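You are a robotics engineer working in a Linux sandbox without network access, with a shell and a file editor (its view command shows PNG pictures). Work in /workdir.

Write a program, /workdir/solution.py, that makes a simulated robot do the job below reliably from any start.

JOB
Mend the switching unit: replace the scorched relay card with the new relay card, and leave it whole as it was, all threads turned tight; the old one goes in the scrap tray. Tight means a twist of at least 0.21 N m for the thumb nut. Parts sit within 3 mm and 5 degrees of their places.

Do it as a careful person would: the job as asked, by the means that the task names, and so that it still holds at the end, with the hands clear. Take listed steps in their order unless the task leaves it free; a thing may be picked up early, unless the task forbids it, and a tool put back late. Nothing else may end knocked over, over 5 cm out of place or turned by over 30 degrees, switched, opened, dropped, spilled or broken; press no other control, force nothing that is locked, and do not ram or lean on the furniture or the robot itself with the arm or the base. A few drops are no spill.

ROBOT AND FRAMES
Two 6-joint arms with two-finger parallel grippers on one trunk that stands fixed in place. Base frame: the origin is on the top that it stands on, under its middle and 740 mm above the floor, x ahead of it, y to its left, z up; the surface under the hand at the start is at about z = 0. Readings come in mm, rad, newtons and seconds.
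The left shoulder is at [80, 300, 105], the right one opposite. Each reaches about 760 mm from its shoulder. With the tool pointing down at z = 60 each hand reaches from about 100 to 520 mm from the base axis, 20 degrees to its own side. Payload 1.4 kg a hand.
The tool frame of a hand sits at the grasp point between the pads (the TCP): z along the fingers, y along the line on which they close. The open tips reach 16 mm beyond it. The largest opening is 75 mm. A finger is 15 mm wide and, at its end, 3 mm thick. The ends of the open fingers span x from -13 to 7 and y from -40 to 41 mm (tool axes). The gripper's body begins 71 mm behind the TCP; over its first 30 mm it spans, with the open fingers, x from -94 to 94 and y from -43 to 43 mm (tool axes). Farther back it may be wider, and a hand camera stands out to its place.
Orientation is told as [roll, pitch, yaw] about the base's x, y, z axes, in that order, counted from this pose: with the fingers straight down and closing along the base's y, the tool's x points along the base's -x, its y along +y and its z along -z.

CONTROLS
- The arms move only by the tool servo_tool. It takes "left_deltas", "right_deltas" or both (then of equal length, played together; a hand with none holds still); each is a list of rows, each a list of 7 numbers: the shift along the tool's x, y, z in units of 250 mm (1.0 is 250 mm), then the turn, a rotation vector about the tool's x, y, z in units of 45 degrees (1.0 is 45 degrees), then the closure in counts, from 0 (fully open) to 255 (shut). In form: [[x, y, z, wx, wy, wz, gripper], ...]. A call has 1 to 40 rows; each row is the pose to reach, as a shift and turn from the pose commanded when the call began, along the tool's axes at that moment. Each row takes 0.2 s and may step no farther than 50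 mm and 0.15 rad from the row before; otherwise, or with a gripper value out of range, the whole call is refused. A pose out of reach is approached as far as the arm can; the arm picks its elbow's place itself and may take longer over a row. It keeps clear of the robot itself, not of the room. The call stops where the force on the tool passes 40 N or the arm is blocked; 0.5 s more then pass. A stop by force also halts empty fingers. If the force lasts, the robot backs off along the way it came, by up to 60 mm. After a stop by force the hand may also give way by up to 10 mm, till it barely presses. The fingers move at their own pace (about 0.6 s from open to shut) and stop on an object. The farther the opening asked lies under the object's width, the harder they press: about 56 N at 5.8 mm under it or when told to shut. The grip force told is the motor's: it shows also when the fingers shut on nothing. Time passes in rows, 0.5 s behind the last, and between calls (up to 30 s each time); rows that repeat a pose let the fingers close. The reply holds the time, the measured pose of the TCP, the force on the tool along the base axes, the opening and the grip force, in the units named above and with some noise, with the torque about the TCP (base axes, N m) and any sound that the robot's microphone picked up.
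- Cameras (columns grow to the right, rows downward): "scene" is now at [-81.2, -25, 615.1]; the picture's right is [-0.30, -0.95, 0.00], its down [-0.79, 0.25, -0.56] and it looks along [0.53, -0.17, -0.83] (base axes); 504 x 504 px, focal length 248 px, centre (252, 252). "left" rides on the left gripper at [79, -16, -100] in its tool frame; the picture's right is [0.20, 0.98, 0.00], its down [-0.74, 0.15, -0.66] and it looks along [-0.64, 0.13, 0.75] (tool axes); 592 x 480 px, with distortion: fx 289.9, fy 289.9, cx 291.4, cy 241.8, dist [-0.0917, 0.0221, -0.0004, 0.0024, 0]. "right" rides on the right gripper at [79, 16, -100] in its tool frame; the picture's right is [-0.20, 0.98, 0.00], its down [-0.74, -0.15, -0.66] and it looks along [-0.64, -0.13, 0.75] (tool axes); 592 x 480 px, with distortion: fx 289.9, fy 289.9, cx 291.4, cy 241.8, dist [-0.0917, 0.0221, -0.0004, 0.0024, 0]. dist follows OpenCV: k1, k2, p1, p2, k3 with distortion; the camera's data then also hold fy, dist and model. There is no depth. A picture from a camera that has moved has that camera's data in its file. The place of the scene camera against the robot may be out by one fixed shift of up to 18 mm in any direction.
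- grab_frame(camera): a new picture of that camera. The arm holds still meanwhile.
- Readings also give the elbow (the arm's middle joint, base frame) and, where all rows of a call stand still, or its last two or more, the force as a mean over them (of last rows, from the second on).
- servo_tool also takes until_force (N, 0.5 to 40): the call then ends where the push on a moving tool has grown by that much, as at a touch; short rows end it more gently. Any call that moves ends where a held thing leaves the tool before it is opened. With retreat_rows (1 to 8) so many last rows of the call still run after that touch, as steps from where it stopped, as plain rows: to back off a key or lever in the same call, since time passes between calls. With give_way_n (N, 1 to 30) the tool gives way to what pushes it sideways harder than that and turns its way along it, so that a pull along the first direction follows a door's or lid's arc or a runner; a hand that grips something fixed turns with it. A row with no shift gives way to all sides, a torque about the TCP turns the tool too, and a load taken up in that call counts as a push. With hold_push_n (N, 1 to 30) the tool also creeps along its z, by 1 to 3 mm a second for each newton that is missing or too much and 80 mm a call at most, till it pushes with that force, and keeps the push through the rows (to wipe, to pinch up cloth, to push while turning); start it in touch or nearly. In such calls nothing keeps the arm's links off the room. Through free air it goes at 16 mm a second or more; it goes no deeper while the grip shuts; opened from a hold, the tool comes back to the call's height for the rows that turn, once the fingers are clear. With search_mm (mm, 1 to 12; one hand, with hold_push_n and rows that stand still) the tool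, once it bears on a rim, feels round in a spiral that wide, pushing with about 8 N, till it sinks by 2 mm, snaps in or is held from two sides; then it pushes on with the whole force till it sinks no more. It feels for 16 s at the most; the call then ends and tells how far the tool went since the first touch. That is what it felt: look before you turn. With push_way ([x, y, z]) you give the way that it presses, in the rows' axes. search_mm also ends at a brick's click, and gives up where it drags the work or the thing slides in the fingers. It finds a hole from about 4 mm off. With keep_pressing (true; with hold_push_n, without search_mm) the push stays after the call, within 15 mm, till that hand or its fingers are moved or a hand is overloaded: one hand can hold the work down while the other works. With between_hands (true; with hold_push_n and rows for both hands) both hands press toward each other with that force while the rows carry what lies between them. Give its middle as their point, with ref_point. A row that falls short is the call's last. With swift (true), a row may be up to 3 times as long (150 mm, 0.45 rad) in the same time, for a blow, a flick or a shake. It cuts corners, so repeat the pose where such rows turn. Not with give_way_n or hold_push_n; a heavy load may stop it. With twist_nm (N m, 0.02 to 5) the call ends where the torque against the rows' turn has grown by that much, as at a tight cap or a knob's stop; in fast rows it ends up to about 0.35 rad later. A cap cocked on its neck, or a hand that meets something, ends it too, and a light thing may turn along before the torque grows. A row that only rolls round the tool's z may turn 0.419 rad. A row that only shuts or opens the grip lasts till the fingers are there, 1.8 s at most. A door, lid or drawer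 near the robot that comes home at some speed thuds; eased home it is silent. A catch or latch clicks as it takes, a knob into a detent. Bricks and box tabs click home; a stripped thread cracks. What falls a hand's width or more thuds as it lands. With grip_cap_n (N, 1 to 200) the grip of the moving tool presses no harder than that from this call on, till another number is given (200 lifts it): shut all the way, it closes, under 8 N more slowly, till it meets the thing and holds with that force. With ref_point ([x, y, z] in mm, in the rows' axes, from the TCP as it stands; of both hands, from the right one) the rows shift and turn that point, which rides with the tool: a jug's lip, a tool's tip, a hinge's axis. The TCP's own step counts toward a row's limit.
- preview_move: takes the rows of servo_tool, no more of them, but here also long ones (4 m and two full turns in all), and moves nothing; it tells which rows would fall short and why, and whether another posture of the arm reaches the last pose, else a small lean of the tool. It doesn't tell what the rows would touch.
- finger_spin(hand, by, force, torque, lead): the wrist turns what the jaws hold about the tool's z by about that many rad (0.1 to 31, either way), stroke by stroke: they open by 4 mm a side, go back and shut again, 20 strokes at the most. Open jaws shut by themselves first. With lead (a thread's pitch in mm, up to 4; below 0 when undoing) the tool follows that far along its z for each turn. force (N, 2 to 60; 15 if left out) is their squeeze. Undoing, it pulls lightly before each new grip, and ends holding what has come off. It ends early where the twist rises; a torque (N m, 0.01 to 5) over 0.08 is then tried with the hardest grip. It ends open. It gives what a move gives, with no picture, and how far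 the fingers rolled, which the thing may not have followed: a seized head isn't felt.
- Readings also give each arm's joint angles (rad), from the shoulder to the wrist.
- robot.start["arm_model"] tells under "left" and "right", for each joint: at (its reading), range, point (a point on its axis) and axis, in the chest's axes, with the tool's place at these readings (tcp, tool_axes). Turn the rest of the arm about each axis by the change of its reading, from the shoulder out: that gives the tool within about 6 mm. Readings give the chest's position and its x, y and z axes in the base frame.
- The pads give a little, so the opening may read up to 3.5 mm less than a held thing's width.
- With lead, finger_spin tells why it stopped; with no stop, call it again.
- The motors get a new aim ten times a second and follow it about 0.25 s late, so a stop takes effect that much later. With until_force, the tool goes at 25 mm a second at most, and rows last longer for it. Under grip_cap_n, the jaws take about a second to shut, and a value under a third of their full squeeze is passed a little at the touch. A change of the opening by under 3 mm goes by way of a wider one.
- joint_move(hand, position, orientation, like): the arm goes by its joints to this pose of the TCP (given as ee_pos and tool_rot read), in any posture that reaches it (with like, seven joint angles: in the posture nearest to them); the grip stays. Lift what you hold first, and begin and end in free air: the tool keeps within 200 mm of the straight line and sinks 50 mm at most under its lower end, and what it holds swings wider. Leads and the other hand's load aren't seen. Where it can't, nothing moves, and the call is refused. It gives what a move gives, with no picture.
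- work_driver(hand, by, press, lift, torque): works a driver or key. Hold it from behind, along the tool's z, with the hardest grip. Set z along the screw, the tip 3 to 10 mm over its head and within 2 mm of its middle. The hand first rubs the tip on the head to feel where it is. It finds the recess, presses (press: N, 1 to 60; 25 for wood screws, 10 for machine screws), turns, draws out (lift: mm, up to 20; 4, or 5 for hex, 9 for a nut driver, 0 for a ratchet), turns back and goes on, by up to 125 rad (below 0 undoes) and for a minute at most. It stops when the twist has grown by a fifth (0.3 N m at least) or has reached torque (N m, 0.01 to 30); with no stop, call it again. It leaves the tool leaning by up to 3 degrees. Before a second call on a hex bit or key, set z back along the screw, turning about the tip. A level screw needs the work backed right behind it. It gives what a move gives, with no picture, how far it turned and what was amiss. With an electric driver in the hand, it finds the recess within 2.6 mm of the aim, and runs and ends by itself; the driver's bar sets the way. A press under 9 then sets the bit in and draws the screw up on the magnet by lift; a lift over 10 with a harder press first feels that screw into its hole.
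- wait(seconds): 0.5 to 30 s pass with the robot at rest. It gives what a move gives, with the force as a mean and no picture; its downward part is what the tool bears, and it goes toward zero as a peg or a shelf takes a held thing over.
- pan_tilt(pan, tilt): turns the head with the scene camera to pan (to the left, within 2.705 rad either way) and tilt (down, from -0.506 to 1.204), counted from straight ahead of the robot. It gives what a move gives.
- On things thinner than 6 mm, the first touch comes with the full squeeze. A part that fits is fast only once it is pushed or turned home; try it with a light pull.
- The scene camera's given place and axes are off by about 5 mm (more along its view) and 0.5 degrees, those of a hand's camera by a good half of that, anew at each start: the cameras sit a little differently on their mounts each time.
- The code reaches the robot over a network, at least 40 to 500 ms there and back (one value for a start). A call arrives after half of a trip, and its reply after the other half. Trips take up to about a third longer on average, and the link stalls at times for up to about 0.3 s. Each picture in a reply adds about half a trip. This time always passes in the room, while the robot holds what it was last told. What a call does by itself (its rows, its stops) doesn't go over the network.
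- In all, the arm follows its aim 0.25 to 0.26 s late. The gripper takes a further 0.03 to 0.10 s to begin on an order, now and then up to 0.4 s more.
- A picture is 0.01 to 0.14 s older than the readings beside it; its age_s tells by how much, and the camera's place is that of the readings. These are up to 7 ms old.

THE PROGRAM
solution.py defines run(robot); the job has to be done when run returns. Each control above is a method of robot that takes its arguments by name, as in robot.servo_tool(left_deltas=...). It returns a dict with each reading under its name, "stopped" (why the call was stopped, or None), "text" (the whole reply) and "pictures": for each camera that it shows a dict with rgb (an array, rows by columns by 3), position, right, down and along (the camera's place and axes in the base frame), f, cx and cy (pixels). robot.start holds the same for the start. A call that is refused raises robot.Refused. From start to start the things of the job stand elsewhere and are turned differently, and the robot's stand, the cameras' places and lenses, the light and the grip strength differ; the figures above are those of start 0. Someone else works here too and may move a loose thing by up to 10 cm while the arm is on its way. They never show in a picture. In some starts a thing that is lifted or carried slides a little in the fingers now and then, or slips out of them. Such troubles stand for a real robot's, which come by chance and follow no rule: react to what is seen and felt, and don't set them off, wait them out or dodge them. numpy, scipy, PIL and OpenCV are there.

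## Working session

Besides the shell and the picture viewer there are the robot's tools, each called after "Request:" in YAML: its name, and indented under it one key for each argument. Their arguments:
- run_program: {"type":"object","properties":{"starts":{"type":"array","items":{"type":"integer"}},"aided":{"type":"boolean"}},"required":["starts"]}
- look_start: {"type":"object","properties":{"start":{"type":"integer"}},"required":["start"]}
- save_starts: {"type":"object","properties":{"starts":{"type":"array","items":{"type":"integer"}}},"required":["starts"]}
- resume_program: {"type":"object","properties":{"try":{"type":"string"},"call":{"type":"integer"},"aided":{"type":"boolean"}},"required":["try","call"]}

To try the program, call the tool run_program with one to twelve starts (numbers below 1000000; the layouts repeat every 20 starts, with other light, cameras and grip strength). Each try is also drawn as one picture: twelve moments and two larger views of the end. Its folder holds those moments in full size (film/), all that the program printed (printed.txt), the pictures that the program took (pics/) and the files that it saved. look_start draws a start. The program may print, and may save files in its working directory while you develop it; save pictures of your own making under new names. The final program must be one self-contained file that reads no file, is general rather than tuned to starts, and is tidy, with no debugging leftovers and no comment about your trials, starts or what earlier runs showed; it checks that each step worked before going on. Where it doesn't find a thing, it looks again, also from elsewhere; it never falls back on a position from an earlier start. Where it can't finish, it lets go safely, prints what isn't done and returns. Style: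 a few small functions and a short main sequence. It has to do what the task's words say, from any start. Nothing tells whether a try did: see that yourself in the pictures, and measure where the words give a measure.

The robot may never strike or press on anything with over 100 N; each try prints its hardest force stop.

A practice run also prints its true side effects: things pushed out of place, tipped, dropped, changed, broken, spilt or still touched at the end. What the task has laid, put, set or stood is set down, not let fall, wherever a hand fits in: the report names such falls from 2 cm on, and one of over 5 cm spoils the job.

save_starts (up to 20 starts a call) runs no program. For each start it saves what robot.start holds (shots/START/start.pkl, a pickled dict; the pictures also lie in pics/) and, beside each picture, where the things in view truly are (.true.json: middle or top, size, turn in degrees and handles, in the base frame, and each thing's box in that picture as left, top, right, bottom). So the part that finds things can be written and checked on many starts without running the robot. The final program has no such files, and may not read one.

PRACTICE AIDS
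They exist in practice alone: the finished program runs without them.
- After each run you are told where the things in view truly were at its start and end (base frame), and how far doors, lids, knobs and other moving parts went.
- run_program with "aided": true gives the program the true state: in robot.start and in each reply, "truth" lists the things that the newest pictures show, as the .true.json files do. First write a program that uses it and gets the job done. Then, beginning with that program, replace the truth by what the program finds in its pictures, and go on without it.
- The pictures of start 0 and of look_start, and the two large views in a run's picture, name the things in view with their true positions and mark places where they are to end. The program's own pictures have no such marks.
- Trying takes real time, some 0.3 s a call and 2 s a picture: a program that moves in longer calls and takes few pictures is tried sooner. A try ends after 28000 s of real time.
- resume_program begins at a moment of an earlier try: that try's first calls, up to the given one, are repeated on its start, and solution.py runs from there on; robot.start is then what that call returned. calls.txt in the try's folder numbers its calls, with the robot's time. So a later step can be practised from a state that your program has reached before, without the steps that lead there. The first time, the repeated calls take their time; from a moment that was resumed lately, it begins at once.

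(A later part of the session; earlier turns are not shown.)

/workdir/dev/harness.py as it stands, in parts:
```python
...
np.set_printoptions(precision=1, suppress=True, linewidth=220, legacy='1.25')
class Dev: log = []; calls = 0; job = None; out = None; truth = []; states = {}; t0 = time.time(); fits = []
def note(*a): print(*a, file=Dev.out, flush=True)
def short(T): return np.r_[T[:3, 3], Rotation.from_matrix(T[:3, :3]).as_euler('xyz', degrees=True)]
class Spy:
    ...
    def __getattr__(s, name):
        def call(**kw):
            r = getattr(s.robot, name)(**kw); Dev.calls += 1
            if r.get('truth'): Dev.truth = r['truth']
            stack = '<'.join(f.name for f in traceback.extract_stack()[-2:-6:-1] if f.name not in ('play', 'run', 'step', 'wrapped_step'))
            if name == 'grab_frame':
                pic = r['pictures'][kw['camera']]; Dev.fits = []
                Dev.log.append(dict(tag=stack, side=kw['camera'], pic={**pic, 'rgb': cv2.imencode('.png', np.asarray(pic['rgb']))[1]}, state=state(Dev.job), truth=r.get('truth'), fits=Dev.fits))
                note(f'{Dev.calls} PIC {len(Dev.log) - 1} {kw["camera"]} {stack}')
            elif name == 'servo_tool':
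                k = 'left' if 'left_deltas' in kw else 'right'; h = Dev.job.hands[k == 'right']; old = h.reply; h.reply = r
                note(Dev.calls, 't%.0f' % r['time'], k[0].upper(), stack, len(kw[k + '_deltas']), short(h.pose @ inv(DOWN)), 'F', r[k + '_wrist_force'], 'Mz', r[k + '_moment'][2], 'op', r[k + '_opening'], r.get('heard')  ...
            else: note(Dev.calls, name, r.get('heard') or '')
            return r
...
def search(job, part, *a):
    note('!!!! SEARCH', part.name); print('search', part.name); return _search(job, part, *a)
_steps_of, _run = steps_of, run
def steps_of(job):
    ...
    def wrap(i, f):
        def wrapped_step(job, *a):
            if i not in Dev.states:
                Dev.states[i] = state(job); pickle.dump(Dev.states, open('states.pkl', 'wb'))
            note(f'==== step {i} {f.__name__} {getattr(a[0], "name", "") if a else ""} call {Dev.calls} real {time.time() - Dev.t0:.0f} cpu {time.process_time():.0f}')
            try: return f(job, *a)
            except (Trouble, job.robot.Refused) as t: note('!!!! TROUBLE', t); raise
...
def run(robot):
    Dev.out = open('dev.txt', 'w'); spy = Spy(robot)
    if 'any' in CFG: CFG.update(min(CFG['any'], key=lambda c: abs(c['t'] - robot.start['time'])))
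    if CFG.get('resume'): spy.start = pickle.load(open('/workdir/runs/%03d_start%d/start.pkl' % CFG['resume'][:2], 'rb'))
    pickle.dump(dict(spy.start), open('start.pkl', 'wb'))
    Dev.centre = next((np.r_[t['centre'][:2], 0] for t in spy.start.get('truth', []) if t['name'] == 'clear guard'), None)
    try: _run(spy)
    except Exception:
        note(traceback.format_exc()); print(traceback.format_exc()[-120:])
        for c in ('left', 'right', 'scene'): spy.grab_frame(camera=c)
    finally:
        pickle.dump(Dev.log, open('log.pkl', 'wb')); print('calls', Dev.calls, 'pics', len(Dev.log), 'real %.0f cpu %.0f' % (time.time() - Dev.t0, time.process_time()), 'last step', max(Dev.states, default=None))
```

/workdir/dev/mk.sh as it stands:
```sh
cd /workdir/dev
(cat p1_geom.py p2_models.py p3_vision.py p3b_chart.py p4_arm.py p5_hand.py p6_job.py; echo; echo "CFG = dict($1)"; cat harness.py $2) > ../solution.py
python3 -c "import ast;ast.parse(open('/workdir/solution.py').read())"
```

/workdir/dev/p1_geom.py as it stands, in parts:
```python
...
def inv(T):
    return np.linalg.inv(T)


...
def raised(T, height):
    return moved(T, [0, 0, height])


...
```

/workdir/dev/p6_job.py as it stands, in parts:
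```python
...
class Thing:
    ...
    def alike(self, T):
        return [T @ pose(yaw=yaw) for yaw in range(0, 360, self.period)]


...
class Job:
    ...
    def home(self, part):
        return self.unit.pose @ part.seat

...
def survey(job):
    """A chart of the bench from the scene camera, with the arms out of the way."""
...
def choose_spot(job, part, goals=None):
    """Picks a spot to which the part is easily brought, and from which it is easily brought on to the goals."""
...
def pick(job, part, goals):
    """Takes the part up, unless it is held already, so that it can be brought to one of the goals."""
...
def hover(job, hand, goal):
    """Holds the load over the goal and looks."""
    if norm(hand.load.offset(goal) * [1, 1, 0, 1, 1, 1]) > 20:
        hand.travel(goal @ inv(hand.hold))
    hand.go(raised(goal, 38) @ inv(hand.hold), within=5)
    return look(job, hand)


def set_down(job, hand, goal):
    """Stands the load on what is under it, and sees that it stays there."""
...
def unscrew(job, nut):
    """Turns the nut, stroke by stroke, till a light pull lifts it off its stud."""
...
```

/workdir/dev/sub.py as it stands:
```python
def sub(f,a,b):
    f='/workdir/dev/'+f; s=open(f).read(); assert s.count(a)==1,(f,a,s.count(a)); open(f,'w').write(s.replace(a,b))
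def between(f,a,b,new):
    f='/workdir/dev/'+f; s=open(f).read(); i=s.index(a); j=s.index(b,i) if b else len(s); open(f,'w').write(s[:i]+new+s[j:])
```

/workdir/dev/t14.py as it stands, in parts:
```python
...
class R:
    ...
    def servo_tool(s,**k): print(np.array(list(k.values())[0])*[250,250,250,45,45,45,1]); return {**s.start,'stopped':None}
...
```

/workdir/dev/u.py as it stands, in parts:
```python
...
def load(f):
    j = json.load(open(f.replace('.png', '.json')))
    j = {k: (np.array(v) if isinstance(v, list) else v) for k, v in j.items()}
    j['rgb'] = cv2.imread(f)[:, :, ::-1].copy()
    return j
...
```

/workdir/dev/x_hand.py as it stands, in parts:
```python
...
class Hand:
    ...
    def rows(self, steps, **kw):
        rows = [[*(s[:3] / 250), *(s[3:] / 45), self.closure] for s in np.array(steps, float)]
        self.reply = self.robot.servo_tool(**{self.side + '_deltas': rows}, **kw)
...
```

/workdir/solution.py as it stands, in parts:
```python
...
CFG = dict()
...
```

```bash
cd /workdir/dev; python3 - <<'E'
from sub import *
sub('harness.py','''            r = getattr(s.robot, name)(**kw); Dev.calls += 1
''','''            key = next((k for k in kw if k.endswith('_deltas')), None); load = key and Dev.job.hands[key[0] == 'r'].load
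            if load and Dev.step in Dev.drops and 'travel' in [f.name for f in traceback.extract_stack()] and len(kw[key]) > 3:
                Dev.drops.remove(Dev.step); rows = kw[key]; k = Dev.rng.integers(0, len(rows) - 2); rows = rows[:k + 4]
                for row in rows[k:]: row[6] = 0
                s.robot.servo_tool(**{key: rows}); s.robot.wait(seconds=1); Dev.calls += 2
                kw = {key: [[0] * 6 + [255]]}; note('!!!! DROP', load.name, k)
            r = getattr(s.robot, name)(**kw); Dev.calls += 1
''')
sub('harness.py',"fits = []\ndef note","fits = []; step = None; drops = []; rng = np.random.default_rng()\ndef note")
sub('harness.py',"            if i not in Dev.states:\n","            Dev.step = i\n            if i not in Dev.states:\n")
sub('harness.py',"    if CFG.get('resume'): spy.start","    Dev.drops = list(CFG.get('drops', [])) + [Dev.rng.choice(c) for c in CFG.get('anydrop', [])]\n    if CFG.get('resume'): spy.start")
sub('harness.py',"    note('!!!! SEARCH', part.name); print('search', part.name); return","    note('!!!! SEARCH', part.name); return")
E
cat > e7.py <<'E'

def drop_test(job, part):
    if part.round: unscrew(job, part)
    if part is job.new_card: goals = [job.home(part)]
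    elif part is job.old_card: goals = job.tray.alike(raised(job.tray.pose, 4))
    else: choose_spot(job, part); goals = part.alike(part.spot)
    try:
        plan = pick(job, part, goals); hover(job, plan.hand, plan.goal); set_down(job, plan.hand, plan.goal)
    except Trouble as t: note('dropped', t)
    survey(job)
    note('LANDED', part.name, short(inv(job.unit.pose) @ part.pose)[:3], [(np.array(t['centre']) - Dev.centre, t['yaw'], t['tilt']) for t in Dev.truth if 'centre' in t and t['name'].split()[-1] == part.name.split()[-1]])
    part.pose = None
def extra(job, steps):
    return steps[:3] + [('x', drop_test, p) for p in (*job.nuts, job.guard, *job.plugs, job.old_card, job.new_card)]
def persist(job, step, *what):
    try: step(job, *what); return True
    except Trouble as t: print(t); return False
E
sh mk.sh "drops=range(3,10)" e7.py
```

```text
(no output)
```

Request:
run_program:
  starts: [0,1,2,3,5,6,8,9]
  aided: true

```text
start 0: the program ran to its end; ended at 504 s after 229 calls; force stops 0; side effects: none; picture: runs/018_start0/film.png
truly, at the start (base frame, mm): relay card middle [286.0, 124.0, 18.0], turned 172.0 degrees; clear guard middle [238.0, -92.0, 68.0], turned -90.0 degrees; link plug middle [238.0, -40.0, 50.0], turned -90.0 degrees; thumb nut middle [238.0, 6.0, 79.0], turned -90.0 degrees; link plug middle [238.0, -144.0, 50.0], turned -90.0 degrees; thumb nut middle [238.0, -190.0, 79.0], turned -90.0 degrees; scorched relay card middle [238.0, -92.0, 41.0], turned -90.0 degrees; scrap tray top [285.0, -374.0, 4.0], turned -117.0 degrees; scrap tray middle [285.0, -374.0, 15.0], turned -117.0 degrees; leaflet middle [494.0, -28.0, 133.0], turned -83.0 degrees
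truly, at the end (base frame, mm): relay card middle [291.0, 124.0, 18.0], turned 173.0 degrees; clear guard middle [144.0, -102.0, 4.0], turned -92.0 degrees; link plug middle [208.0, 5.0, 37.0], turned -90.0 degrees; thumb nut middle [110.0, -106.0, 13.0], turned -150.0 degrees; link plug middle [389.0, -118.0, 19.0], turned -84.0 degrees; thumb nut middle [288.0, -190.0, 32.0], turned 45.0 degrees; scorched relay card middle [235.0, -124.0, 51.0], turned -83.0 degrees; scrap tray top [285.0, -374.0, 4.0], turned -117.0 degrees; scrap tray middle [285.0, -374.0, 15.0], turned -117.0 degrees; leaflet middle [494.0, -28.0, 133.0], turned -83.0 degrees
The switching unit is mended.
calls 229 pics 35 real 281 cpu 34 last step 10

start 1: the program ran to its end; ended at 330 s after 175 calls; force stops 0; side effects: none; picture: runs/018_start1/film.png
truly, at the start (base frame, mm): relay card middle [403.0, 280.0, 17.0], turned -56.0 degrees; clear guard middle [338.0, 8.0, 68.0], turned -90.0 degrees; link plug middle [338.0, 60.0, 50.0], turned -90.0 degrees; thumb nut middle [338.0, 106.0, 79.0], turned -90.0 degrees; link plug middle [338.0, -44.0, 50.0], turned -90.0 degrees; thumb nut middle [338.0, -90.0, 79.0], turned -90.0 degrees; scorched relay card middle [338.0, 8.0, 41.0], turned -90.0 degrees; scrap tray top [200.0, -209.0, 4.0], turned -98.0 degrees; scrap tray middle [200.0, -209.0, 15.0], turned -98.0 degrees; leaflet middle [577.0, -123.0, 133.0], turned -97.0 degrees
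truly, at the end (base frame, mm): relay card middle [403.0, 281.0, 17.0], turned -54.0 degrees; clear guard middle [339.0, 9.0, 68.0], turned -90.0 degrees; link plug middle [338.0, 60.0, 50.0], turned -90.0 degrees; thumb nut middle [394.0, 214.0, 8.0], turned 33.0 degrees; link plug middle [338.0, -44.0, 50.0], turned -90.0 degrees; thumb nut middle [338.0, -90.0, 86.0], turned 60.0 degrees; scorched relay card middle [338.0, 8.0, 41.0], turned -90.0 degrees; scrap tray top [200.0, -209.0, 4.0], turned -98.0 degrees; scrap tray middle [200.0, -209.0, 15.0], turned -98.0 degrees; leaflet middle [577.0, -123.0, 133.0], turned -97.0 degrees
the left hand was held up on its way
Not done: x; x; x; x; finding the unit, the tray and the new card
calls 175 pics 21 real 203 cpu 21 last step 6

start 2: the program ran to its end; ended at 367 s after 183 calls; force stops 0; side effects: none; picture: runs/018_start2/film.png
truly, at the start (base frame, mm): relay card middle [426.0, 234.0, 11.0], turned 112.0 degrees; clear guard middle [338.0, 58.0, 68.0], turned -90.0 degrees; link plug middle [338.0, 110.0, 50.0], turned -90.0 degrees; thumb nut middle [338.0, 156.0, 79.0], turned -90.0 degrees; link plug middle [338.0, 6.0, 50.0], turned -90.0 degrees; thumb nut middle [338.0, -40.0, 79.0], turned -90.0 degrees; scorched relay card middle [338.0, 58.0, 41.0], turned -90.0 degrees; scrap tray top [223.0, -201.0, 4.0], turned -72.0 degrees; scrap tray middle [223.0, -201.0, 15.0], turned -72.0 degrees; leaflet middle [618.0, 71.0, 133.0], turned -89.0 degrees
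truly, at the end (base frame, mm): relay card middle [426.0, 234.0, 11.0], turned 112.0 degrees; clear guard middle [337.0, 59.0, 68.0], turned -90.0 degrees; link plug middle [338.0, 110.0, 50.0], turned -90.0 degrees; thumb nut middle [270.0, 212.0, 8.0], turned 153.0 degrees; link plug middle [338.0, 6.0, 50.0], turned -90.0 degrees; thumb nut middle [226.0, 61.0, 8.0], turned -137.0 degrees; scorched relay card middle [338.0, 58.0, 41.0], turned -90.0 degrees; scrap tray top [223.0, -201.0, 4.0], turned -72.0 degrees; scrap tray middle [223.0, -201.0, 15.0], turned -72.0 degrees
the left hand was held up on its way
Not done: x; x; x; finding the unit, the tray and the new card
calls 183 pics 24 real 213 cpu 22 last step 7

start 3: the program ran to its end; ended at 440 s after 236 calls; force stops 0; side effects: su burnt was dropped, not set down; picture: runs/018_start3/film.png
truly, at the start (base frame, mm): relay card middle [271.0, 212.0, 13.0], turned 8.0 degrees; clear guard middle [338.0, 58.0, 68.0], turned -90.0 degrees; link plug middle [338.0, 110.0, 50.0], turned -90.0 degrees; thumb nut middle [338.0, 156.0, 79.0], turned -90.0 degrees; link plug middle [338.0, 6.0, 50.0], turned -90.0 degrees; thumb nut middle [338.0, -40.0, 79.0], turned -90.0 degrees; scorched relay card middle [338.0, 58.0, 41.0], turned -90.0 degrees; scrap tray top [247.0, -194.0, 4.0], turned -95.0 degrees; scrap tray middle [247.0, -194.0, 15.0], turned -95.0 degrees; leaflet middle [568.0, 3.0, 133.0], turned -75.0 degrees
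truly, at the end (base frame, mm): relay card middle [268.0, 195.0, 28.0], turned -52.0 degrees; clear guard middle [220.0, 63.0, 4.0], turned -91.0 degrees; link plug middle [78.0, 76.0, 12.0], turned 57.0 degrees; thumb nut middle [181.0, 270.0, 8.0], turned -17.0 degrees; link plug middle [416.0, -36.0, 13.0], turned 101.0 degrees; thumb nut middle [101.0, -13.0, 14.0], turned -68.0 degrees; scorched relay card middle [227.0, -56.0, 19.0], turned -102.0 degrees; scrap tray top [246.0, -197.0, 4.0], turned -94.0 degrees; scrap tray middle [246.0, -197.0, 15.0], turned -94.0 degrees; leaflet middle [568.0, 3.0, 133.0], turned -75.0 degrees
The switching unit is mended.
calls 236 pics 35 real 241 cpu 26 last step 10

start 5: the program ran to its end; ended at 426 s after 214 calls; force stops 0; side effects: none; picture: runs/018_start5/film.png
truly, at the start (base frame, mm): relay card middle [145.0, 167.0, 13.0], turned 139.0 degrees; clear guard middle [238.0, -92.0, 68.0], turned -90.0 degrees; link plug middle [238.0, -40.0, 50.0], turned -90.0 degrees; thumb nut middle [238.0, 6.0, 79.0], turned -90.0 degrees; link plug middle [238.0, -144.0, 50.0], turned -90.0 degrees; thumb nut middle [238.0, -190.0, 79.0], turned -90.0 degrees; scorched relay card middle [238.0, -92.0, 41.0], turned -90.0 degrees; scrap tray top [269.0, -361.0, 4.0], turned -115.0 degrees; scrap tray middle [269.0, -361.0, 15.0], turned -115.0 degrees; leaflet middle [467.0, 32.0, 133.0], turned -82.0 degrees
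truly, at the end (base frame, mm): relay card middle [145.0, 167.0, 13.0], turned 139.0 degrees; clear guard middle [350.0, -268.0, 27.0], turned -93.0 degrees; link plug middle [238.0, -40.0, 51.0], turned -90.0 degrees; thumb nut middle [61.0, 38.0, 8.0], turned 48.0 degrees; link plug middle [238.0, -144.0, 51.0], turned -89.0 degrees; thumb nut middle [167.0, -226.0, 8.0], turned -41.0 degrees; scorched relay card middle [238.0, -92.0, 41.0], turned -90.0 degrees; scrap tray top [269.0, -361.0, 4.0], turned -115.0 degrees; leaflet middle [467.0, 32.0, 133.0], turned -82.0 degrees; scrap tray middle [269.0, -361.0, 15.0], turned -115.0 degrees
the right hand was held up on its way
the right hand was held up on its way
Not done: x; x; finding the unit, the tray and the new card
calls 214 pics 30 real 241 cpu 32 last step 8

start 6: the program ran to its end; ended at 519 s after 237 calls; force stops 0; side effects: su burnt was dropped, not set down; picture: runs/018_start6/film.png
truly, at the start (base frame, mm): relay card middle [266.0, 337.0, 13.0], turned 109.0 degrees; clear guard middle [338.0, 58.0, 68.0], turned -90.0 degrees; link plug middle [338.0, 110.0, 50.0], turned -90.0 degrees; thumb nut middle [338.0, 156.0, 79.0], turned -90.0 degrees; link plug middle [338.0, 6.0, 50.0], turned -90.0 degrees; thumb nut middle [338.0, -40.0, 79.0], turned -90.0 degrees; scorched relay card middle [338.0, 58.0, 41.0], turned -90.0 degrees; scrap tray top [357.0, -264.0, 4.0], turned -96.0 degrees; scrap tray middle [357.0, -264.0, 15.0], turned -96.0 degrees; leaflet middle [602.0, 38.0, 133.0], turned -90.0 degrees
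truly, at the end (base frame, mm): relay card middle [284.0, 227.0, 13.0], turned 24.0 degrees; clear guard middle [194.0, 66.0, 4.0], turned -92.0 degrees; link plug middle [262.0, 90.0, 12.0], turned 45.0 degrees; thumb nut middle [113.0, 200.0, 8.0], turned -138.0 degrees; link plug middle [260.0, 20.0, 12.0], turned -64.0 degrees; thumb nut middle [181.0, -139.0, 14.0], turned -171.0 degrees; scorched relay card middle [348.0, -218.0, 30.0], turned -97.0 degrees; scrap tray top [357.0, -264.0, 4.0], turned -96.0 degrees; scrap tray middle [357.0, -264.0, 15.0], turned -96.0 degrees
The switching unit is mended.
calls 237 pics 35 real 277 cpu 27 last step 10

start 8: the program ran to its end; ended at 331 s after 166 calls; force stops 0; side effects: none; picture: runs/018_start8/film.png
truly, at the start (base frame, mm): relay card middle [264.0, 292.0, 13.0], turned -165.0 degrees; clear guard middle [338.0, 108.0, 68.0], turned -90.0 degrees; link plug middle [338.0, 160.0, 50.0], turned -90.0 degrees; thumb nut middle [338.0, 206.0, 79.0], turned -90.0 degrees; link plug middle [338.0, 56.0, 50.0], turned -90.0 degrees; thumb nut middle [338.0, 10.0, 79.0], turned -90.0 degrees; scorched relay card middle [338.0, 108.0, 41.0], turned -90.0 degrees; scrap tray top [265.0, -210.0, 4.0], turned -86.0 degrees; scrap tray middle [265.0, -210.0, 15.0], turned -86.0 degrees; leaflet middle [572.0, 53.0, 133.0], turned -94.0 degrees
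truly, at the end (base frame, mm): relay card middle [264.0, 292.0, 13.0], turned -165.0 degrees; clear guard middle [319.0, 111.0, 65.0], turned -101.0 degrees; link plug middle [338.0, 160.0, 50.0], turned -90.0 degrees; thumb nut middle [200.0, 168.0, 8.0], turned 21.0 degrees; link plug middle [338.0, 56.0, 50.0], turned -90.0 degrees; thumb nut middle [267.0, 68.0, 8.0], turned -68.0 degrees; scorched relay card middle [338.0, 108.0, 41.0], turned -90.0 degrees; scrap tray top [265.0, -210.0, 4.0], turned -86.0 degrees; scrap tray middle [265.0, -210.0, 15.0], turned -86.0 degrees; leaflet middle [572.0, 53.0, 133.0], turned -94.0 degrees
the left hand was held up on its way
Not done: x; x; x; x; finding the unit, the tray and the new card
calls 166 pics 21 real 198 cpu 21 last step 6

start 9: the program ran to its end; ended at 341 s after 178 calls; force stops 0; side effects: none; picture: runs/018_start9/film.png
truly, at the start (base frame, mm): relay card middle [242.0, 345.0, 14.0], turned 73.0 degrees; clear guard middle [288.0, 8.0, 68.0], turned -90.0 degrees; link plug middle [288.0, 60.0, 50.0], turned -90.0 degrees; thumb nut middle [288.0, 106.0, 79.0], turned -90.0 degrees; link plug middle [288.0, -44.0, 50.0], turned -90.0 degrees; thumb nut middle [288.0, -90.0, 79.0], turned -90.0 degrees; scorched relay card middle [288.0, 8.0, 41.0], turned -90.0 degrees; scrap tray top [256.0, -299.0, 4.0], turned -110.0 degrees; scrap tray middle [256.0, -299.0, 15.0], turned -110.0 degrees; leaflet middle [503.0, 46.0, 133.0], turned -97.0 degrees
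truly, at the end (base frame, mm): relay card middle [242.0, 345.0, 14.0], turned 73.0 degrees; clear guard middle [288.0, 7.0, 68.0], turned -91.0 degrees; link plug middle [288.0, 60.0, 50.0], turned -90.0 degrees; thumb nut middle [417.0, 216.0, 14.0], turned 76.0 degrees; link plug middle [288.0, -44.0, 50.0], turned -90.0 degrees; thumb nut middle [288.0, -90.0, 86.0], turned 40.0 degrees; scorched relay card middle [288.0, 8.0, 41.0], turned -90.0 degrees; scrap tray top [256.0, -299.0, 4.0], turned -110.0 degrees; scrap tray middle [256.0, -299.0, 15.0], turned -110.0 degrees; leaflet middle [503.0, 46.0, 133.0], turned -97.0 degrees
the right hand was held up on its way
Not done: x; x; x; x; finding the unit, the tray and the new card
calls 178 pics 21 real 206 cpu 22 last step 6
```

```bash
cd /workdir/runs; grep -H LANDED 018_*/dev.txt | sed 's/018_start//; s/\/dev.txt:LANDED//; s/array(//g; s/  */ /g; s/\.,/,/g; s/\.\])/]/g' | sort -k2,4
```

```text
5 guard [ 148.5 -263.2 107.3] [([ 112, -176, 27], -93.0, 11)]
3 guard [-105.1 -6.8 107.5] [([-115, 5, 4], -92.0, 180)]
1 guard [-111. 19. 107.3] [([ 0, 1, 68], -90.0, 0)]
6 guard [-115.2 4.8 108.1] [([-143, 8, 4], -92.0, 180)]
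0 guard [-59.1 19.3 108.8] [([-94, -10, 4], -92.0, 180)]
8 guard [-60.3 -38.5 108.6] [([-2, 0, 85], -91.0, 21)]
9 guard [-90.4 -0.7 108.2] [([ 0, 0, 68], -90.0, 0)]
2 guard [-94.1 -4. 106.5] [([ 0, 1, 68], -90.0, 0)]
0 left link plug [-94.1 178.8 107.3] [([-30, 97, 37], -90.0, 0), ([ 0, -52, 50], -90.0, 0)]
2 left link plug [ 0.2 51.7 37.1] [([ 0, 52, 50], -90.0, 0), ([ 0, -52, 50], -90.0, 0)]
3 left link plug [-96.2 13.1 107.5] [([-260, 18, 12], 57.0, 90), ([ 0, -52, 50], -90.0, 0)]
5 left link plug [-63.3 35.6 106.5] [([ 0, 52, 51], -90.0, 0), ([ 0, -52, 50], -90.0, 0)]
6 left link plug [-124.2 54.2 105.5] [([-76, 32, 12], 45.0, 90), ([ 0, -52, 50], -90.0, 0)]
0 left thumb nut [-27.8 157.6 105.4] [([ 0, 98, 86], 50.0, 0), ([ 0, -98, 79], -90.0, 0)]
1 left thumb nut [-77.6 96.7 105.8] [([ 56, 206, 8], 33.0, 180), ([ 0, -98, 79], -90.0, 0)]
2 left thumb nut [-70.2 136.2 106.5] [([-19, 103, 85], 137.0, 90), ([ 0, -98, 79], -90.0, 0)]
3 left thumb nut [-31.3 90.1 105.9] [([-20, 93, 79], 9.0, 0), ([ 0, -98, 79], -90.0, 0)]
5 left thumb nut [-62.4 98.3 108.5] [([-177, 130, 8], 48.0, 0), ([ 0, -98, 79], -90.0, 0)]
6 left thumb nut [-57.2 134.6 105.3] [([ 0, 98, 86], 54.0, 0), ([ 0, -98, 79], -90.0, 0)]
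8 left thumb nut [-196.8 43.7 106.4] [([-138, 60, 8], 21.0, 0), ([ 0, -98, 79], -90.0, 0)]
9 left thumb nut [-88.5 151.5 107.7] [([129, 208, 14], 76.0, 90), ([ 0, -98, 79], -90.0, 0)]
0 new relay card [ 39.5 188.6 114.9] [([ 53, 216, 18], 173.0, 8), ([ -3, -32, 51], -83.0, 11)]
3 new relay card [-29.4 67.2 108.5] [([-70, 137, 28], -52.0, 20), ([-111, -114, 19], -102.0, 165)]
6 new relay card [-29.7 112.8 107.8] [([-54, 169, 13], 24.0, 2), ([ 10, -276, 30], -97.0, 18)]
0 right link plug [ -24.2 -140.8 106. ] [([-30, 97, 37], -90.0, 0), ([151, -26, 19], -84.0, 90)]
3 right link plug [-57.8 -89.7 106.1] [([-260, 18, 12], 57.0, 90), ([ 78, -94, 13], 101.0, 180)]
5 right link plug [-55.6 -56.5 106.5] [([ 0, 52, 51], -90.0, 0), ([ 0, -52, 51], -89.0, 0)]
6 right link plug [-188.3 -51.1 106.3] [([-76, 32, 12], 45.0, 90), ([-78, -38, 12], -64.0, 90)]
0 right thumb nut [130.3 -97.7 104.8] [([ 0, 98, 86], 50.0, 0), ([ 50, -98, 32], 45.0, 0)]
1 right thumb nut [-34.9 -94.1 105.6] [([ 56, 206, 8], 33.0, 180), ([ 0, -98, 86], 59.0, 0)]
2 right thumb nut [-70.9 -99.3 106. ] [([-18, 103, 85], 137.0, 90), ([-24, -96, 79], 54.0, 0)]
3 right thumb nut [-95.6 -98. 106.6] [([-20, 93, 79], 9.0, 0), ([ 0, -98, 86], 54.0, 0)]
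5 right thumb nut [-47.6 -74. 107.4] [([-177, 130, 8], 48.0, 0), ([ -71, -134, 8], -41.0, 0)]
6 right thumb nut [-113.7 -162.5 103.8] [([ 0, 98, 86], 54.0, 0), ([-157, -197, 14], -171.0, 90)]
8 right thumb nut [ -91.2 -158.2 107. ] [([-138, 60, 8], 21.0, 0), ([ 0, -98, 86], 49.0, 0)]
9 right thumb nut [ -88.2 -155.8 105.1] [([129, 208, 14], 76.0, 90), ([ 0, -98, 86], 63.0, 0)]
0 scorched relay card [ 31.9 -146.8 106.8] [([ 48, 216, 18], 172.0, 8), ([ -3, -32, 51], -83.0, 11)]
3 scorched relay card [ -69.8 -196. 104.5] [([-66, 156, 13], 4.0, 4), ([-111, -113, 19], -103.0, 167)]
6 scorched relay card [ 20.9 -329.2 102.7] [([-72, 279, 13], 109.0, 2), ([ 10, -276, 30], -97.0, 18)]
```

```bash
cd /workdir/dev; sh mk.sh ""
```

```text
(no output)
```

Request:
run_program:
  starts: [100,101,102,103,104,105,106,107,108,109,110,111]
  aided: true

```text
start 100: the program ran to its end; ended at 595 s after 334 calls; force stops 0; side effects: none; picture: runs/019_start100/film.png
truly, at the start (base frame, mm): relay card middle [286.0, 124.0, 18.0], turned 172.0 degrees; clear guard middle [238.0, -92.0, 68.0], turned -90.0 degrees; link plug middle [238.0, -40.0, 50.0], turned -90.0 degrees; thumb nut middle [238.0, 6.0, 79.0], turned -90.0 degrees; link plug middle [238.0, -144.0, 50.0], turned -90.0 degrees; thumb nut middle [238.0, -190.0, 79.0], turned -90.0 degrees; scorched relay card middle [238.0, -92.0, 41.0], turned -90.0 degrees; scrap tray top [285.0, -374.0, 4.0], turned -117.0 degrees; scrap tray middle [285.0, -374.0, 15.0], turned -117.0 degrees; leaflet middle [494.0, -28.0, 133.0], turned -83.0 degrees
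truly, at the end (base frame, mm): relay card middle [237.0, -92.0, 41.0], turned -90.0 degrees; clear guard middle [123.0, -58.0, 4.0], turned -90.0 degrees; link plug middle [241.0, 68.0, 13.0], turned -90.0 degrees; thumb nut middle [123.0, 110.0, 8.0], turned -5.0 degrees; link plug middle [195.0, -288.0, 13.0], turned -90.0 degrees; thumb nut middle [363.0, -192.0, 8.0], turned 36.0 degrees; scorched relay card middle [285.0, -373.0, 15.0], turned -117.0 degrees; scrap tray top [285.0, -374.0, 4.0], turned -117.0 degrees; leaflet middle [494.0, -28.0, 133.0], turned -83.0 degrees; scrap tray middle [285.0, -374.0, 15.0], turned -117.0 degrees
Mishap: the left hand was held up on its way.
Mishap: the left hand was held up on its way.
Mishap: the right hand was held up on its way.
Mishap: the right hand was held up on its way.
Mishap: the right hand was held up on its way.
Mishap: the right hand was held up on its way.
Mishap: the right hand was held up on its way.
Mishap: the right hand was held up on its way.
Mishap: the right hand was held up on its way.
Mishap: the right hand was held up on its way.
Mishap: the right hand was held up on its way.
Mishap: the right hand was held up on its way.
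Not done: putting in the left link plug; putting in the right link plug; putting in the guard; screwing on the left thumb nut; screwing on the right thumb nut; finding the unit, the tray and the new card
calls 334 pics 66 real 495 cpu 64 last step 10

start 101: the program ran to its end; ended at 1030 s after 406 calls; force stops 0; side effects: none; picture: runs/019_start101/film.png
truly, at the start (base frame, mm): relay card middle [403.0, 280.0, 17.0], turned -56.0 degrees; clear guard middle [338.0, 8.0, 68.0], turned -90.0 degrees; link plug middle [338.0, 60.0, 50.0], turned -90.0 degrees; thumb nut middle [338.0, 106.0, 79.0], turned -90.0 degrees; link plug middle [338.0, -44.0, 50.0], turned -90.0 degrees; thumb nut middle [338.0, -90.0, 79.0], turned -90.0 degrees; scorched relay card middle [338.0, 8.0, 41.0], turned -90.0 degrees; scrap tray top [200.0, -209.0, 4.0], turned -98.0 degrees; scrap tray middle [200.0, -209.0, 15.0], turned -98.0 degrees; leaflet middle [577.0, -123.0, 133.0], turned -97.0 degrees
truly, at the end (base frame, mm): relay card middle [403.0, 280.0, 17.0], turned -56.0 degrees; clear guard middle [229.0, 25.0, 4.0], turned -90.0 degrees; link plug middle [157.0, 38.0, 13.0], turned -90.0 degrees; thumb nut middle [142.0, 112.0, 8.0], turned -7.0 degrees; link plug middle [338.0, -177.0, 13.0], turned -90.0 degrees; thumb nut middle [135.0, -72.0, 8.0], turned -55.0 degrees; scorched relay card middle [202.0, -208.0, 15.0], turned -98.0 degrees; scrap tray top [200.0, -209.0, 4.0], turned -98.0 degrees; scrap tray middle [200.0, -209.0, 15.0], turned -98.0 degrees; leaflet middle [577.0, -123.0, 133.0], turned -97.0 degrees
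Mishap: the scorched relay card is not seen to lie in the scrap tray.
Mishap: the scrap tray is nowhere to be seen.
Mishap: the scrap tray is nowhere to be seen.
Mishap: the scrap tray is nowhere to be seen.
Mishap: the scrap tray is nowhere to be seen.
Mishap: the scrap tray is nowhere to be seen.
Not done: scrapping the scorched relay card; putting in the new relay card; putting in the left link plug; putting in the right link plug; putting in the guard; screwing on the left thumb nut; screwing on the right thumb nut; finding the unit, the tray and the new card
calls 406 pics 110 real 821 cpu 219 last step 8

start 102: the program ran to its end; ended at 1068 s after 549 calls; force stops 0; side effects: none; picture: runs/019_start102/film.png
truly, at the start (base frame, mm): relay card middle [426.0, 234.0, 11.0], turned 112.0 degrees; clear guard middle [338.0, 58.0, 68.0], turned -90.0 degrees; link plug middle [338.0, 110.0, 50.0], turned -90.0 degrees; thumb nut middle [338.0, 156.0, 79.0], turned -90.0 degrees; link plug middle [338.0, 6.0, 50.0], turned -90.0 degrees; thumb nut middle [338.0, -40.0, 79.0], turned -90.0 degrees; scorched relay card middle [338.0, 58.0, 41.0], turned -90.0 degrees; scrap tray top [223.0, -201.0, 4.0], turned -72.0 degrees; scrap tray middle [223.0, -201.0, 15.0], turned -72.0 degrees; leaflet middle [618.0, 71.0, 133.0], turned -89.0 degrees
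truly, at the end (base frame, mm): relay card middle [338.0, 58.0, 41.0], turned -90.0 degrees; clear guard middle [339.0, 59.0, 67.0], turned -90.0 degrees; link plug middle [338.0, 110.0, 50.0], turned -90.0 degrees; thumb nut middle [338.0, 156.0, 79.0], turned 11.0 degrees; link plug middle [338.0, 6.0, 50.0], turned -90.0 degrees; thumb nut middle [338.0, -40.0, 79.0], turned -17.0 degrees; scorched relay card middle [224.0, -200.0, 15.0], turned -71.0 degrees; scrap tray top [223.0, -201.0, 4.0], turned -72.0 degrees; scrap tray middle [223.0, -201.0, 15.0], turned -72.0 degrees
The switching unit is mended.
calls 549 pics 110 real 781 cpu 107 last step 15

start 103: the program ran to its end; ended at 934 s after 543 calls; force stops 0; side effects: none; picture: runs/019_start103/film.png
truly, at the start (base frame, mm): relay card middle [271.0, 212.0, 13.0], turned 8.0 degrees; clear guard middle [338.0, 58.0, 68.0], turned -90.0 degrees; link plug middle [338.0, 110.0, 50.0], turned -90.0 degrees; thumb nut middle [338.0, 156.0, 79.0], turned -90.0 degrees; link plug middle [338.0, 6.0, 50.0], turned -90.0 degrees; thumb nut middle [338.0, -40.0, 79.0], turned -90.0 degrees; scorched relay card middle [338.0, 58.0, 41.0], turned -90.0 degrees; scrap tray top [247.0, -194.0, 4.0], turned -95.0 degrees; scrap tray middle [247.0, -194.0, 15.0], turned -95.0 degrees; leaflet middle [568.0, 3.0, 133.0], turned -75.0 degrees
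truly, at the end (base frame, mm): relay card middle [338.0, 58.0, 41.0], turned -90.0 degrees; clear guard middle [338.0, 58.0, 67.0], turned -90.0 degrees; link plug middle [338.0, 110.0, 50.0], turned -90.0 degrees; thumb nut middle [338.0, 156.0, 79.0], turned -170.0 degrees; link plug middle [338.0, 6.0, 50.0], turned -90.0 degrees; thumb nut middle [338.0, -40.0, 79.0], turned 41.0 degrees; scorched relay card middle [247.0, -192.0, 15.0], turned -95.0 degrees; scrap tray top [247.0, -194.0, 4.0], turned -95.0 degrees; scrap tray middle [247.0, -194.0, 15.0], turned -95.0 degrees; leaflet middle [568.0, 3.0, 133.0], turned -75.0 degrees
The switching unit is mended.
calls 543 pics 103 real 666 cpu 66 last step 15

start 104: the program ran to its end; ended at 936 s after 559 calls; force stops 0; side effects: none; picture: runs/019_start104/film.png
truly, at the start (base frame, mm): relay card middle [296.0, 238.0, 13.0], turned 103.0 degrees; clear guard middle [238.0, -92.0, 68.0], turned -90.0 degrees; link plug middle [238.0, -40.0, 50.0], turned -90.0 degrees; thumb nut middle [238.0, 6.0, 79.0], turned -90.0 degrees; link plug middle [238.0, -144.0, 50.0], turned -90.0 degrees; thumb nut middle [238.0, -190.0, 79.0], turned -90.0 degrees; scorched relay card middle [238.0, -92.0, 41.0], turned -90.0 degrees; scrap tray middle [191.0, -411.0, 15.0], turned -92.0 degrees; leaflet middle [448.0, -72.0, 133.0], turned -100.0 degrees
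truly, at the end (base frame, mm): relay card middle [238.0, -92.0, 41.0], turned -90.0 degrees; clear guard middle [237.0, -93.0, 67.0], turned -90.0 degrees; link plug middle [238.0, -40.0, 50.0], turned -90.0 degrees; thumb nut middle [238.0, 6.0, 79.0], turned 12.0 degrees; link plug middle [238.0, -144.0, 50.0], turned -90.0 degrees; thumb nut middle [238.0, -190.0, 79.0], turned 161.0 degrees; scorched relay card middle [191.0, -411.0, 15.0], turned 88.0 degrees; scrap tray top [191.0, -411.0, 4.0], turned -92.0 degrees; scrap tray middle [191.0, -411.0, 15.0], turned -92.0 degrees; leaflet middle [448.0, -72.0, 133.0], turned -100.0 degrees
Mishap: the right hand did not get to its place.
The switching unit is mended.
calls 559 pics 106 real 683 cpu 79 last step 15

start 105: the program ran to its end; ended at 917 s after 534 calls; force stops 0; side effects: none; picture: runs/019_start105/film.png
truly, at the start (base frame, mm): relay card middle [145.0, 167.0, 13.0], turned 139.0 degrees; clear guard middle [238.0, -92.0, 68.0], turned -90.0 degrees; link plug middle [238.0, -40.0, 50.0], turned -90.0 degrees; thumb nut middle [238.0, 6.0, 79.0], turned -90.0 degrees; link plug middle [238.0, -144.0, 50.0], turned -90.0 degrees; thumb nut middle [238.0, -190.0, 79.0], turned -90.0 degrees; scorched relay card middle [238.0, -92.0, 41.0], turned -90.0 degrees; scrap tray top [269.0, -361.0, 4.0], turned -115.0 degrees; scrap tray middle [269.0, -361.0, 15.0], turned -115.0 degrees; leaflet middle [467.0, 32.0, 133.0], turned -82.0 degrees
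truly, at the end (base frame, mm): relay card middle [238.0, -92.0, 41.0], turned -90.0 degrees; clear guard middle [239.0, -93.0, 67.0], turned -90.0 degrees; link plug middle [238.0, -40.0, 50.0], turned -90.0 degrees; thumb nut middle [238.0, 6.0, 79.0], turned -79.0 degrees; link plug middle [238.0, -144.0, 50.0], turned -90.0 degrees; thumb nut middle [238.0, -190.0, 79.0], turned 9.0 degrees; scorched relay card middle [269.0, -361.0, 15.0], turned -115.0 degrees; scrap tray top [269.0, -361.0, 4.0], turned -115.0 degrees; scrap tray middle [269.0, -361.0, 15.0], turned -115.0 degrees; leaflet middle [467.0, 32.0, 133.0], turned -82.0 degrees
The switching unit is mended.
calls 534 pics 103 real 699 cpu 81 last step 15

start 106: the program ran to its end; ended at 951 s after 535 calls; force stops 0; side effects: none; picture: runs/019_start106/film.png
truly, at the start (base frame, mm): relay card middle [266.0, 337.0, 13.0], turned 109.0 degrees; clear guard middle [338.0, 58.0, 68.0], turned -90.0 degrees; link plug middle [338.0, 110.0, 50.0], turned -90.0 degrees; thumb nut middle [338.0, 156.0, 79.0], turned -90.0 degrees; link plug middle [338.0, 6.0, 50.0], turned -90.0 degrees; thumb nut middle [338.0, -40.0, 79.0], turned -90.0 degrees; scorched relay card middle [338.0, 58.0, 41.0], turned -90.0 degrees; scrap tray top [357.0, -264.0, 4.0], turned -96.0 degrees; scrap tray middle [357.0, -264.0, 15.0], turned -96.0 degrees; leaflet middle [602.0, 38.0, 133.0], turned -90.0 degrees
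truly, at the end (base frame, mm): relay card middle [338.0, 58.0, 41.0], turned -90.0 degrees; clear guard middle [339.0, 59.0, 67.0], turned -90.0 degrees; link plug middle [338.0, 110.0, 50.0], turned -90.0 degrees; thumb nut middle [338.0, 156.0, 79.0], turned 10.0 degrees; link plug middle [338.0, 6.0, 50.0], turned -90.0 degrees; thumb nut middle [338.0, -40.0, 79.0], turned 40.0 degrees; scorched relay card middle [358.0, -262.0, 15.0], turned -96.0 degrees; scrap tray top [357.0, -264.0, 4.0], turned -96.0 degrees; scrap tray middle [357.0, -264.0, 15.0], turned -96.0 degrees
The switching unit is mended.
calls 535 pics 106 real 661 cpu 67 last step 15

start 107: the program ran to its end; ended at 1097 s after 562 calls; force stops 0; side effects: none; picture: runs/019_start107/film.png
truly, at the start (base frame, mm): relay card middle [299.0, 432.0, 17.0], turned -144.0 degrees; clear guard middle [338.0, 108.0, 68.0], turned -90.0 degrees; link plug middle [338.0, 160.0, 50.0], turned -90.0 degrees; thumb nut middle [338.0, 206.0, 79.0], turned -90.0 degrees; link plug middle [338.0, 56.0, 50.0], turned -90.0 degrees; thumb nut middle [338.0, 10.0, 79.0], turned -90.0 degrees; scorched relay card middle [338.0, 108.0, 41.0], turned -90.0 degrees; scrap tray top [332.0, -217.0, 4.0], turned -97.0 degrees; scrap tray middle [332.0, -217.0, 15.0], turned -97.0 degrees; leaflet middle [545.0, 100.0, 133.0], turned -85.0 degrees
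truly, at the end (base frame, mm): relay card middle [338.0, 108.0, 41.0], turned -90.0 degrees; clear guard middle [339.0, 109.0, 67.0], turned -90.0 degrees; link plug middle [338.0, 160.0, 50.0], turned -90.0 degrees; thumb nut middle [338.0, 206.0, 79.0], turned 40.0 degrees; link plug middle [338.0, 56.0, 50.0], turned -90.0 degrees; thumb nut middle [338.0, 10.0, 79.0], turned 40.0 degrees; scorched relay card middle [332.0, -216.0, 15.0], turned -97.0 degrees; scrap tray top [332.0, -217.0, 4.0], turned -97.0 degrees; scrap tray middle [332.0, -217.0, 15.0], turned -97.0 degrees
The switching unit is mended.
calls 562 pics 108 real 737 cpu 71 last step 15

start 108: the program ran to its end; ended at 907 s after 546 calls; force stops 0; side effects: none; picture: runs/019_start108/film.png
truly, at the start (base frame, mm): relay card middle [264.0, 292.0, 13.0], turned -165.0 degrees; clear guard middle [338.0, 108.0, 68.0], turned -90.0 degrees; link plug middle [338.0, 160.0, 50.0], turned -90.0 degrees; thumb nut middle [338.0, 206.0, 79.0], turned -90.0 degrees; link plug middle [338.0, 56.0, 50.0], turned -90.0 degrees; thumb nut middle [338.0, 10.0, 79.0], turned -90.0 degrees; scorched relay card middle [338.0, 108.0, 41.0], turned -90.0 degrees; scrap tray top [265.0, -210.0, 4.0], turned -86.0 degrees; scrap tray middle [265.0, -210.0, 15.0], turned -86.0 degrees; leaflet middle [572.0, 53.0, 133.0], turned -94.0 degrees
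truly, at the end (base frame, mm): relay card middle [338.0, 108.0, 41.0], turned -90.0 degrees; clear guard middle [337.0, 109.0, 67.0], turned -90.0 degrees; link plug middle [338.0, 160.0, 50.0], turned -90.0 degrees; thumb nut middle [338.0, 206.0, 79.0], turned -49.0 degrees; link plug middle [338.0, 56.0, 50.0], turned -90.0 degrees; thumb nut middle [338.0, 10.0, 79.0], turned 9.0 degrees; scorched relay card middle [263.0, -209.0, 15.0], turned -85.0 degrees; scrap tray top [265.0, -210.0, 4.0], turned -86.0 degrees; scrap tray middle [265.0, -210.0, 15.0], turned -86.0 degrees; leaflet middle [572.0, 53.0, 133.0], turned -94.0 degrees
The switching unit is mended.
calls 546 pics 108 real 661 cpu 71 last step 15

start 109: the program ran to its end; ended at 881 s after 564 calls; force stops 0; side effects: none; picture: runs/019_start109/film.png
truly, at the start (base frame, mm): relay card middle [242.0, 345.0, 14.0], turned 73.0 degrees; clear guard middle [288.0, 8.0, 68.0], turned -90.0 degrees; link plug middle [288.0, 60.0, 50.0], turned -90.0 degrees; thumb nut middle [288.0, 106.0, 79.0], turned -90.0 degrees; link plug middle [288.0, -44.0, 50.0], turned -90.0 degrees; thumb nut middle [288.0, -90.0, 79.0], turned -90.0 degrees; scorched relay card middle [288.0, 8.0, 41.0], turned -90.0 degrees; scrap tray top [256.0, -299.0, 4.0], turned -110.0 degrees; scrap tray middle [256.0, -299.0, 15.0], turned -110.0 degrees; leaflet middle [503.0, 46.0, 133.0], turned -97.0 degrees
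truly, at the end (base frame, mm): relay card middle [289.0, 8.0, 41.0], turned -90.0 degrees; clear guard middle [288.0, 8.0, 67.0], turned -90.0 degrees; link plug middle [288.0, 60.0, 50.0], turned -90.0 degrees; thumb nut middle [288.0, 106.0, 79.0], turned -32.0 degrees; link plug middle [288.0, -44.0, 50.0], turned -90.0 degrees; thumb nut middle [288.0, -90.0, 79.0], turned 41.0 degrees; scorched relay card middle [258.0, -299.0, 15.0], turned -110.0 degrees; scrap tray top [256.0, -299.0, 4.0], turned -110.0 degrees; scrap tray middle [256.0, -299.0, 15.0], turned -110.0 degrees; leaflet middle [503.0, 46.0, 133.0], turned -97.0 degrees
The switching unit is mended.
calls 564 pics 110 real 652 cpu 72 last step 15

start 110: the program ran to its end; ended at 887 s after 543 calls; force stops 0; side effects: none; picture: runs/019_start110/film.png
truly, at the start (base frame, mm): relay card middle [414.0, 264.0, 11.0], turned 44.0 degrees; clear guard middle [338.0, 58.0, 68.0], turned -90.0 degrees; link plug middle [338.0, 110.0, 50.0], turned -90.0 degrees; thumb nut middle [338.0, 156.0, 79.0], turned -90.0 degrees; link plug middle [338.0, 6.0, 50.0], turned -90.0 degrees; thumb nut middle [338.0, -40.0, 79.0], turned -90.0 degrees; scorched relay card middle [338.0, 58.0, 41.0], turned -90.0 degrees; scrap tray top [245.0, -184.0, 4.0], turned -92.0 degrees; scrap tray middle [245.0, -184.0, 15.0], turned -92.0 degrees; leaflet middle [606.0, 74.0, 133.0], turned -88.0 degrees
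truly, at the end (base frame, mm): relay card middle [338.0, 58.0, 41.0], turned -90.0 degrees; clear guard middle [338.0, 58.0, 67.0], turned -90.0 degrees; link plug middle [338.0, 110.0, 50.0], turned -90.0 degrees; thumb nut middle [338.0, 156.0, 79.0], turned 9.0 degrees; link plug middle [338.0, 6.0, 50.0], turned -90.0 degrees; thumb nut middle [338.0, -40.0, 79.0], turned -107.0 degrees; scorched relay card middle [245.0, -183.0, 15.0], turned -92.0 degrees; scrap tray top [245.0, -184.0, 4.0], turned -92.0 degrees; scrap tray middle [245.0, -184.0, 15.0], turned -92.0 degrees
The switching unit is mended.
calls 543 pics 104 real 641 cpu 65 last step 15

start 111: the program ran to its end; ended at 1051 s after 599 calls; force stops 0; side effects: none; picture: runs/019_start111/film.png
truly, at the start (base frame, mm): relay card middle [206.0, 112.0, 18.0], turned -163.0 degrees; clear guard middle [238.0, -92.0, 68.0], turned -90.0 degrees; link plug middle [238.0, -40.0, 50.0], turned -90.0 degrees; thumb nut middle [238.0, 6.0, 79.0], turned -90.0 degrees; link plug middle [238.0, -144.0, 50.0], turned -90.0 degrees; thumb nut middle [238.0, -190.0, 79.0], turned -90.0 degrees; scorched relay card middle [238.0, -92.0, 41.0], turned -90.0 degrees; scrap tray top [309.0, -384.0, 4.0], turned -71.0 degrees; scrap tray middle [309.0, -384.0, 15.0], turned -71.0 degrees; leaflet middle [476.0, -29.0, 133.0], turned -75.0 degrees
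truly, at the end (base frame, mm): relay card middle [238.0, -92.0, 41.0], turned -90.0 degrees; clear guard middle [239.0, -91.0, 67.0], turned -90.0 degrees; link plug middle [238.0, -40.0, 50.0], turned -90.0 degrees; thumb nut middle [238.0, 6.0, 79.0], turned -109.0 degrees; link plug middle [238.0, -144.0, 50.0], turned -90.0 degrees; thumb nut middle [238.0, -190.0, 79.0], turned 16.0 degrees; scorched relay card middle [309.0, -385.0, 15.0], turned 108.0 degrees; scrap tray top [309.0, -384.0, 4.0], turned -71.0 degrees; scrap tray middle [309.0, -384.0, 15.0], turned -71.0 degrees; leaflet middle [485.0, -26.0, 133.0], turned -78.0 degrees
Mishap: the scrap tray is no longer where it was.
The switching unit is mended.
calls 599 pics 114 real 795 cpu 117 last step 15
```

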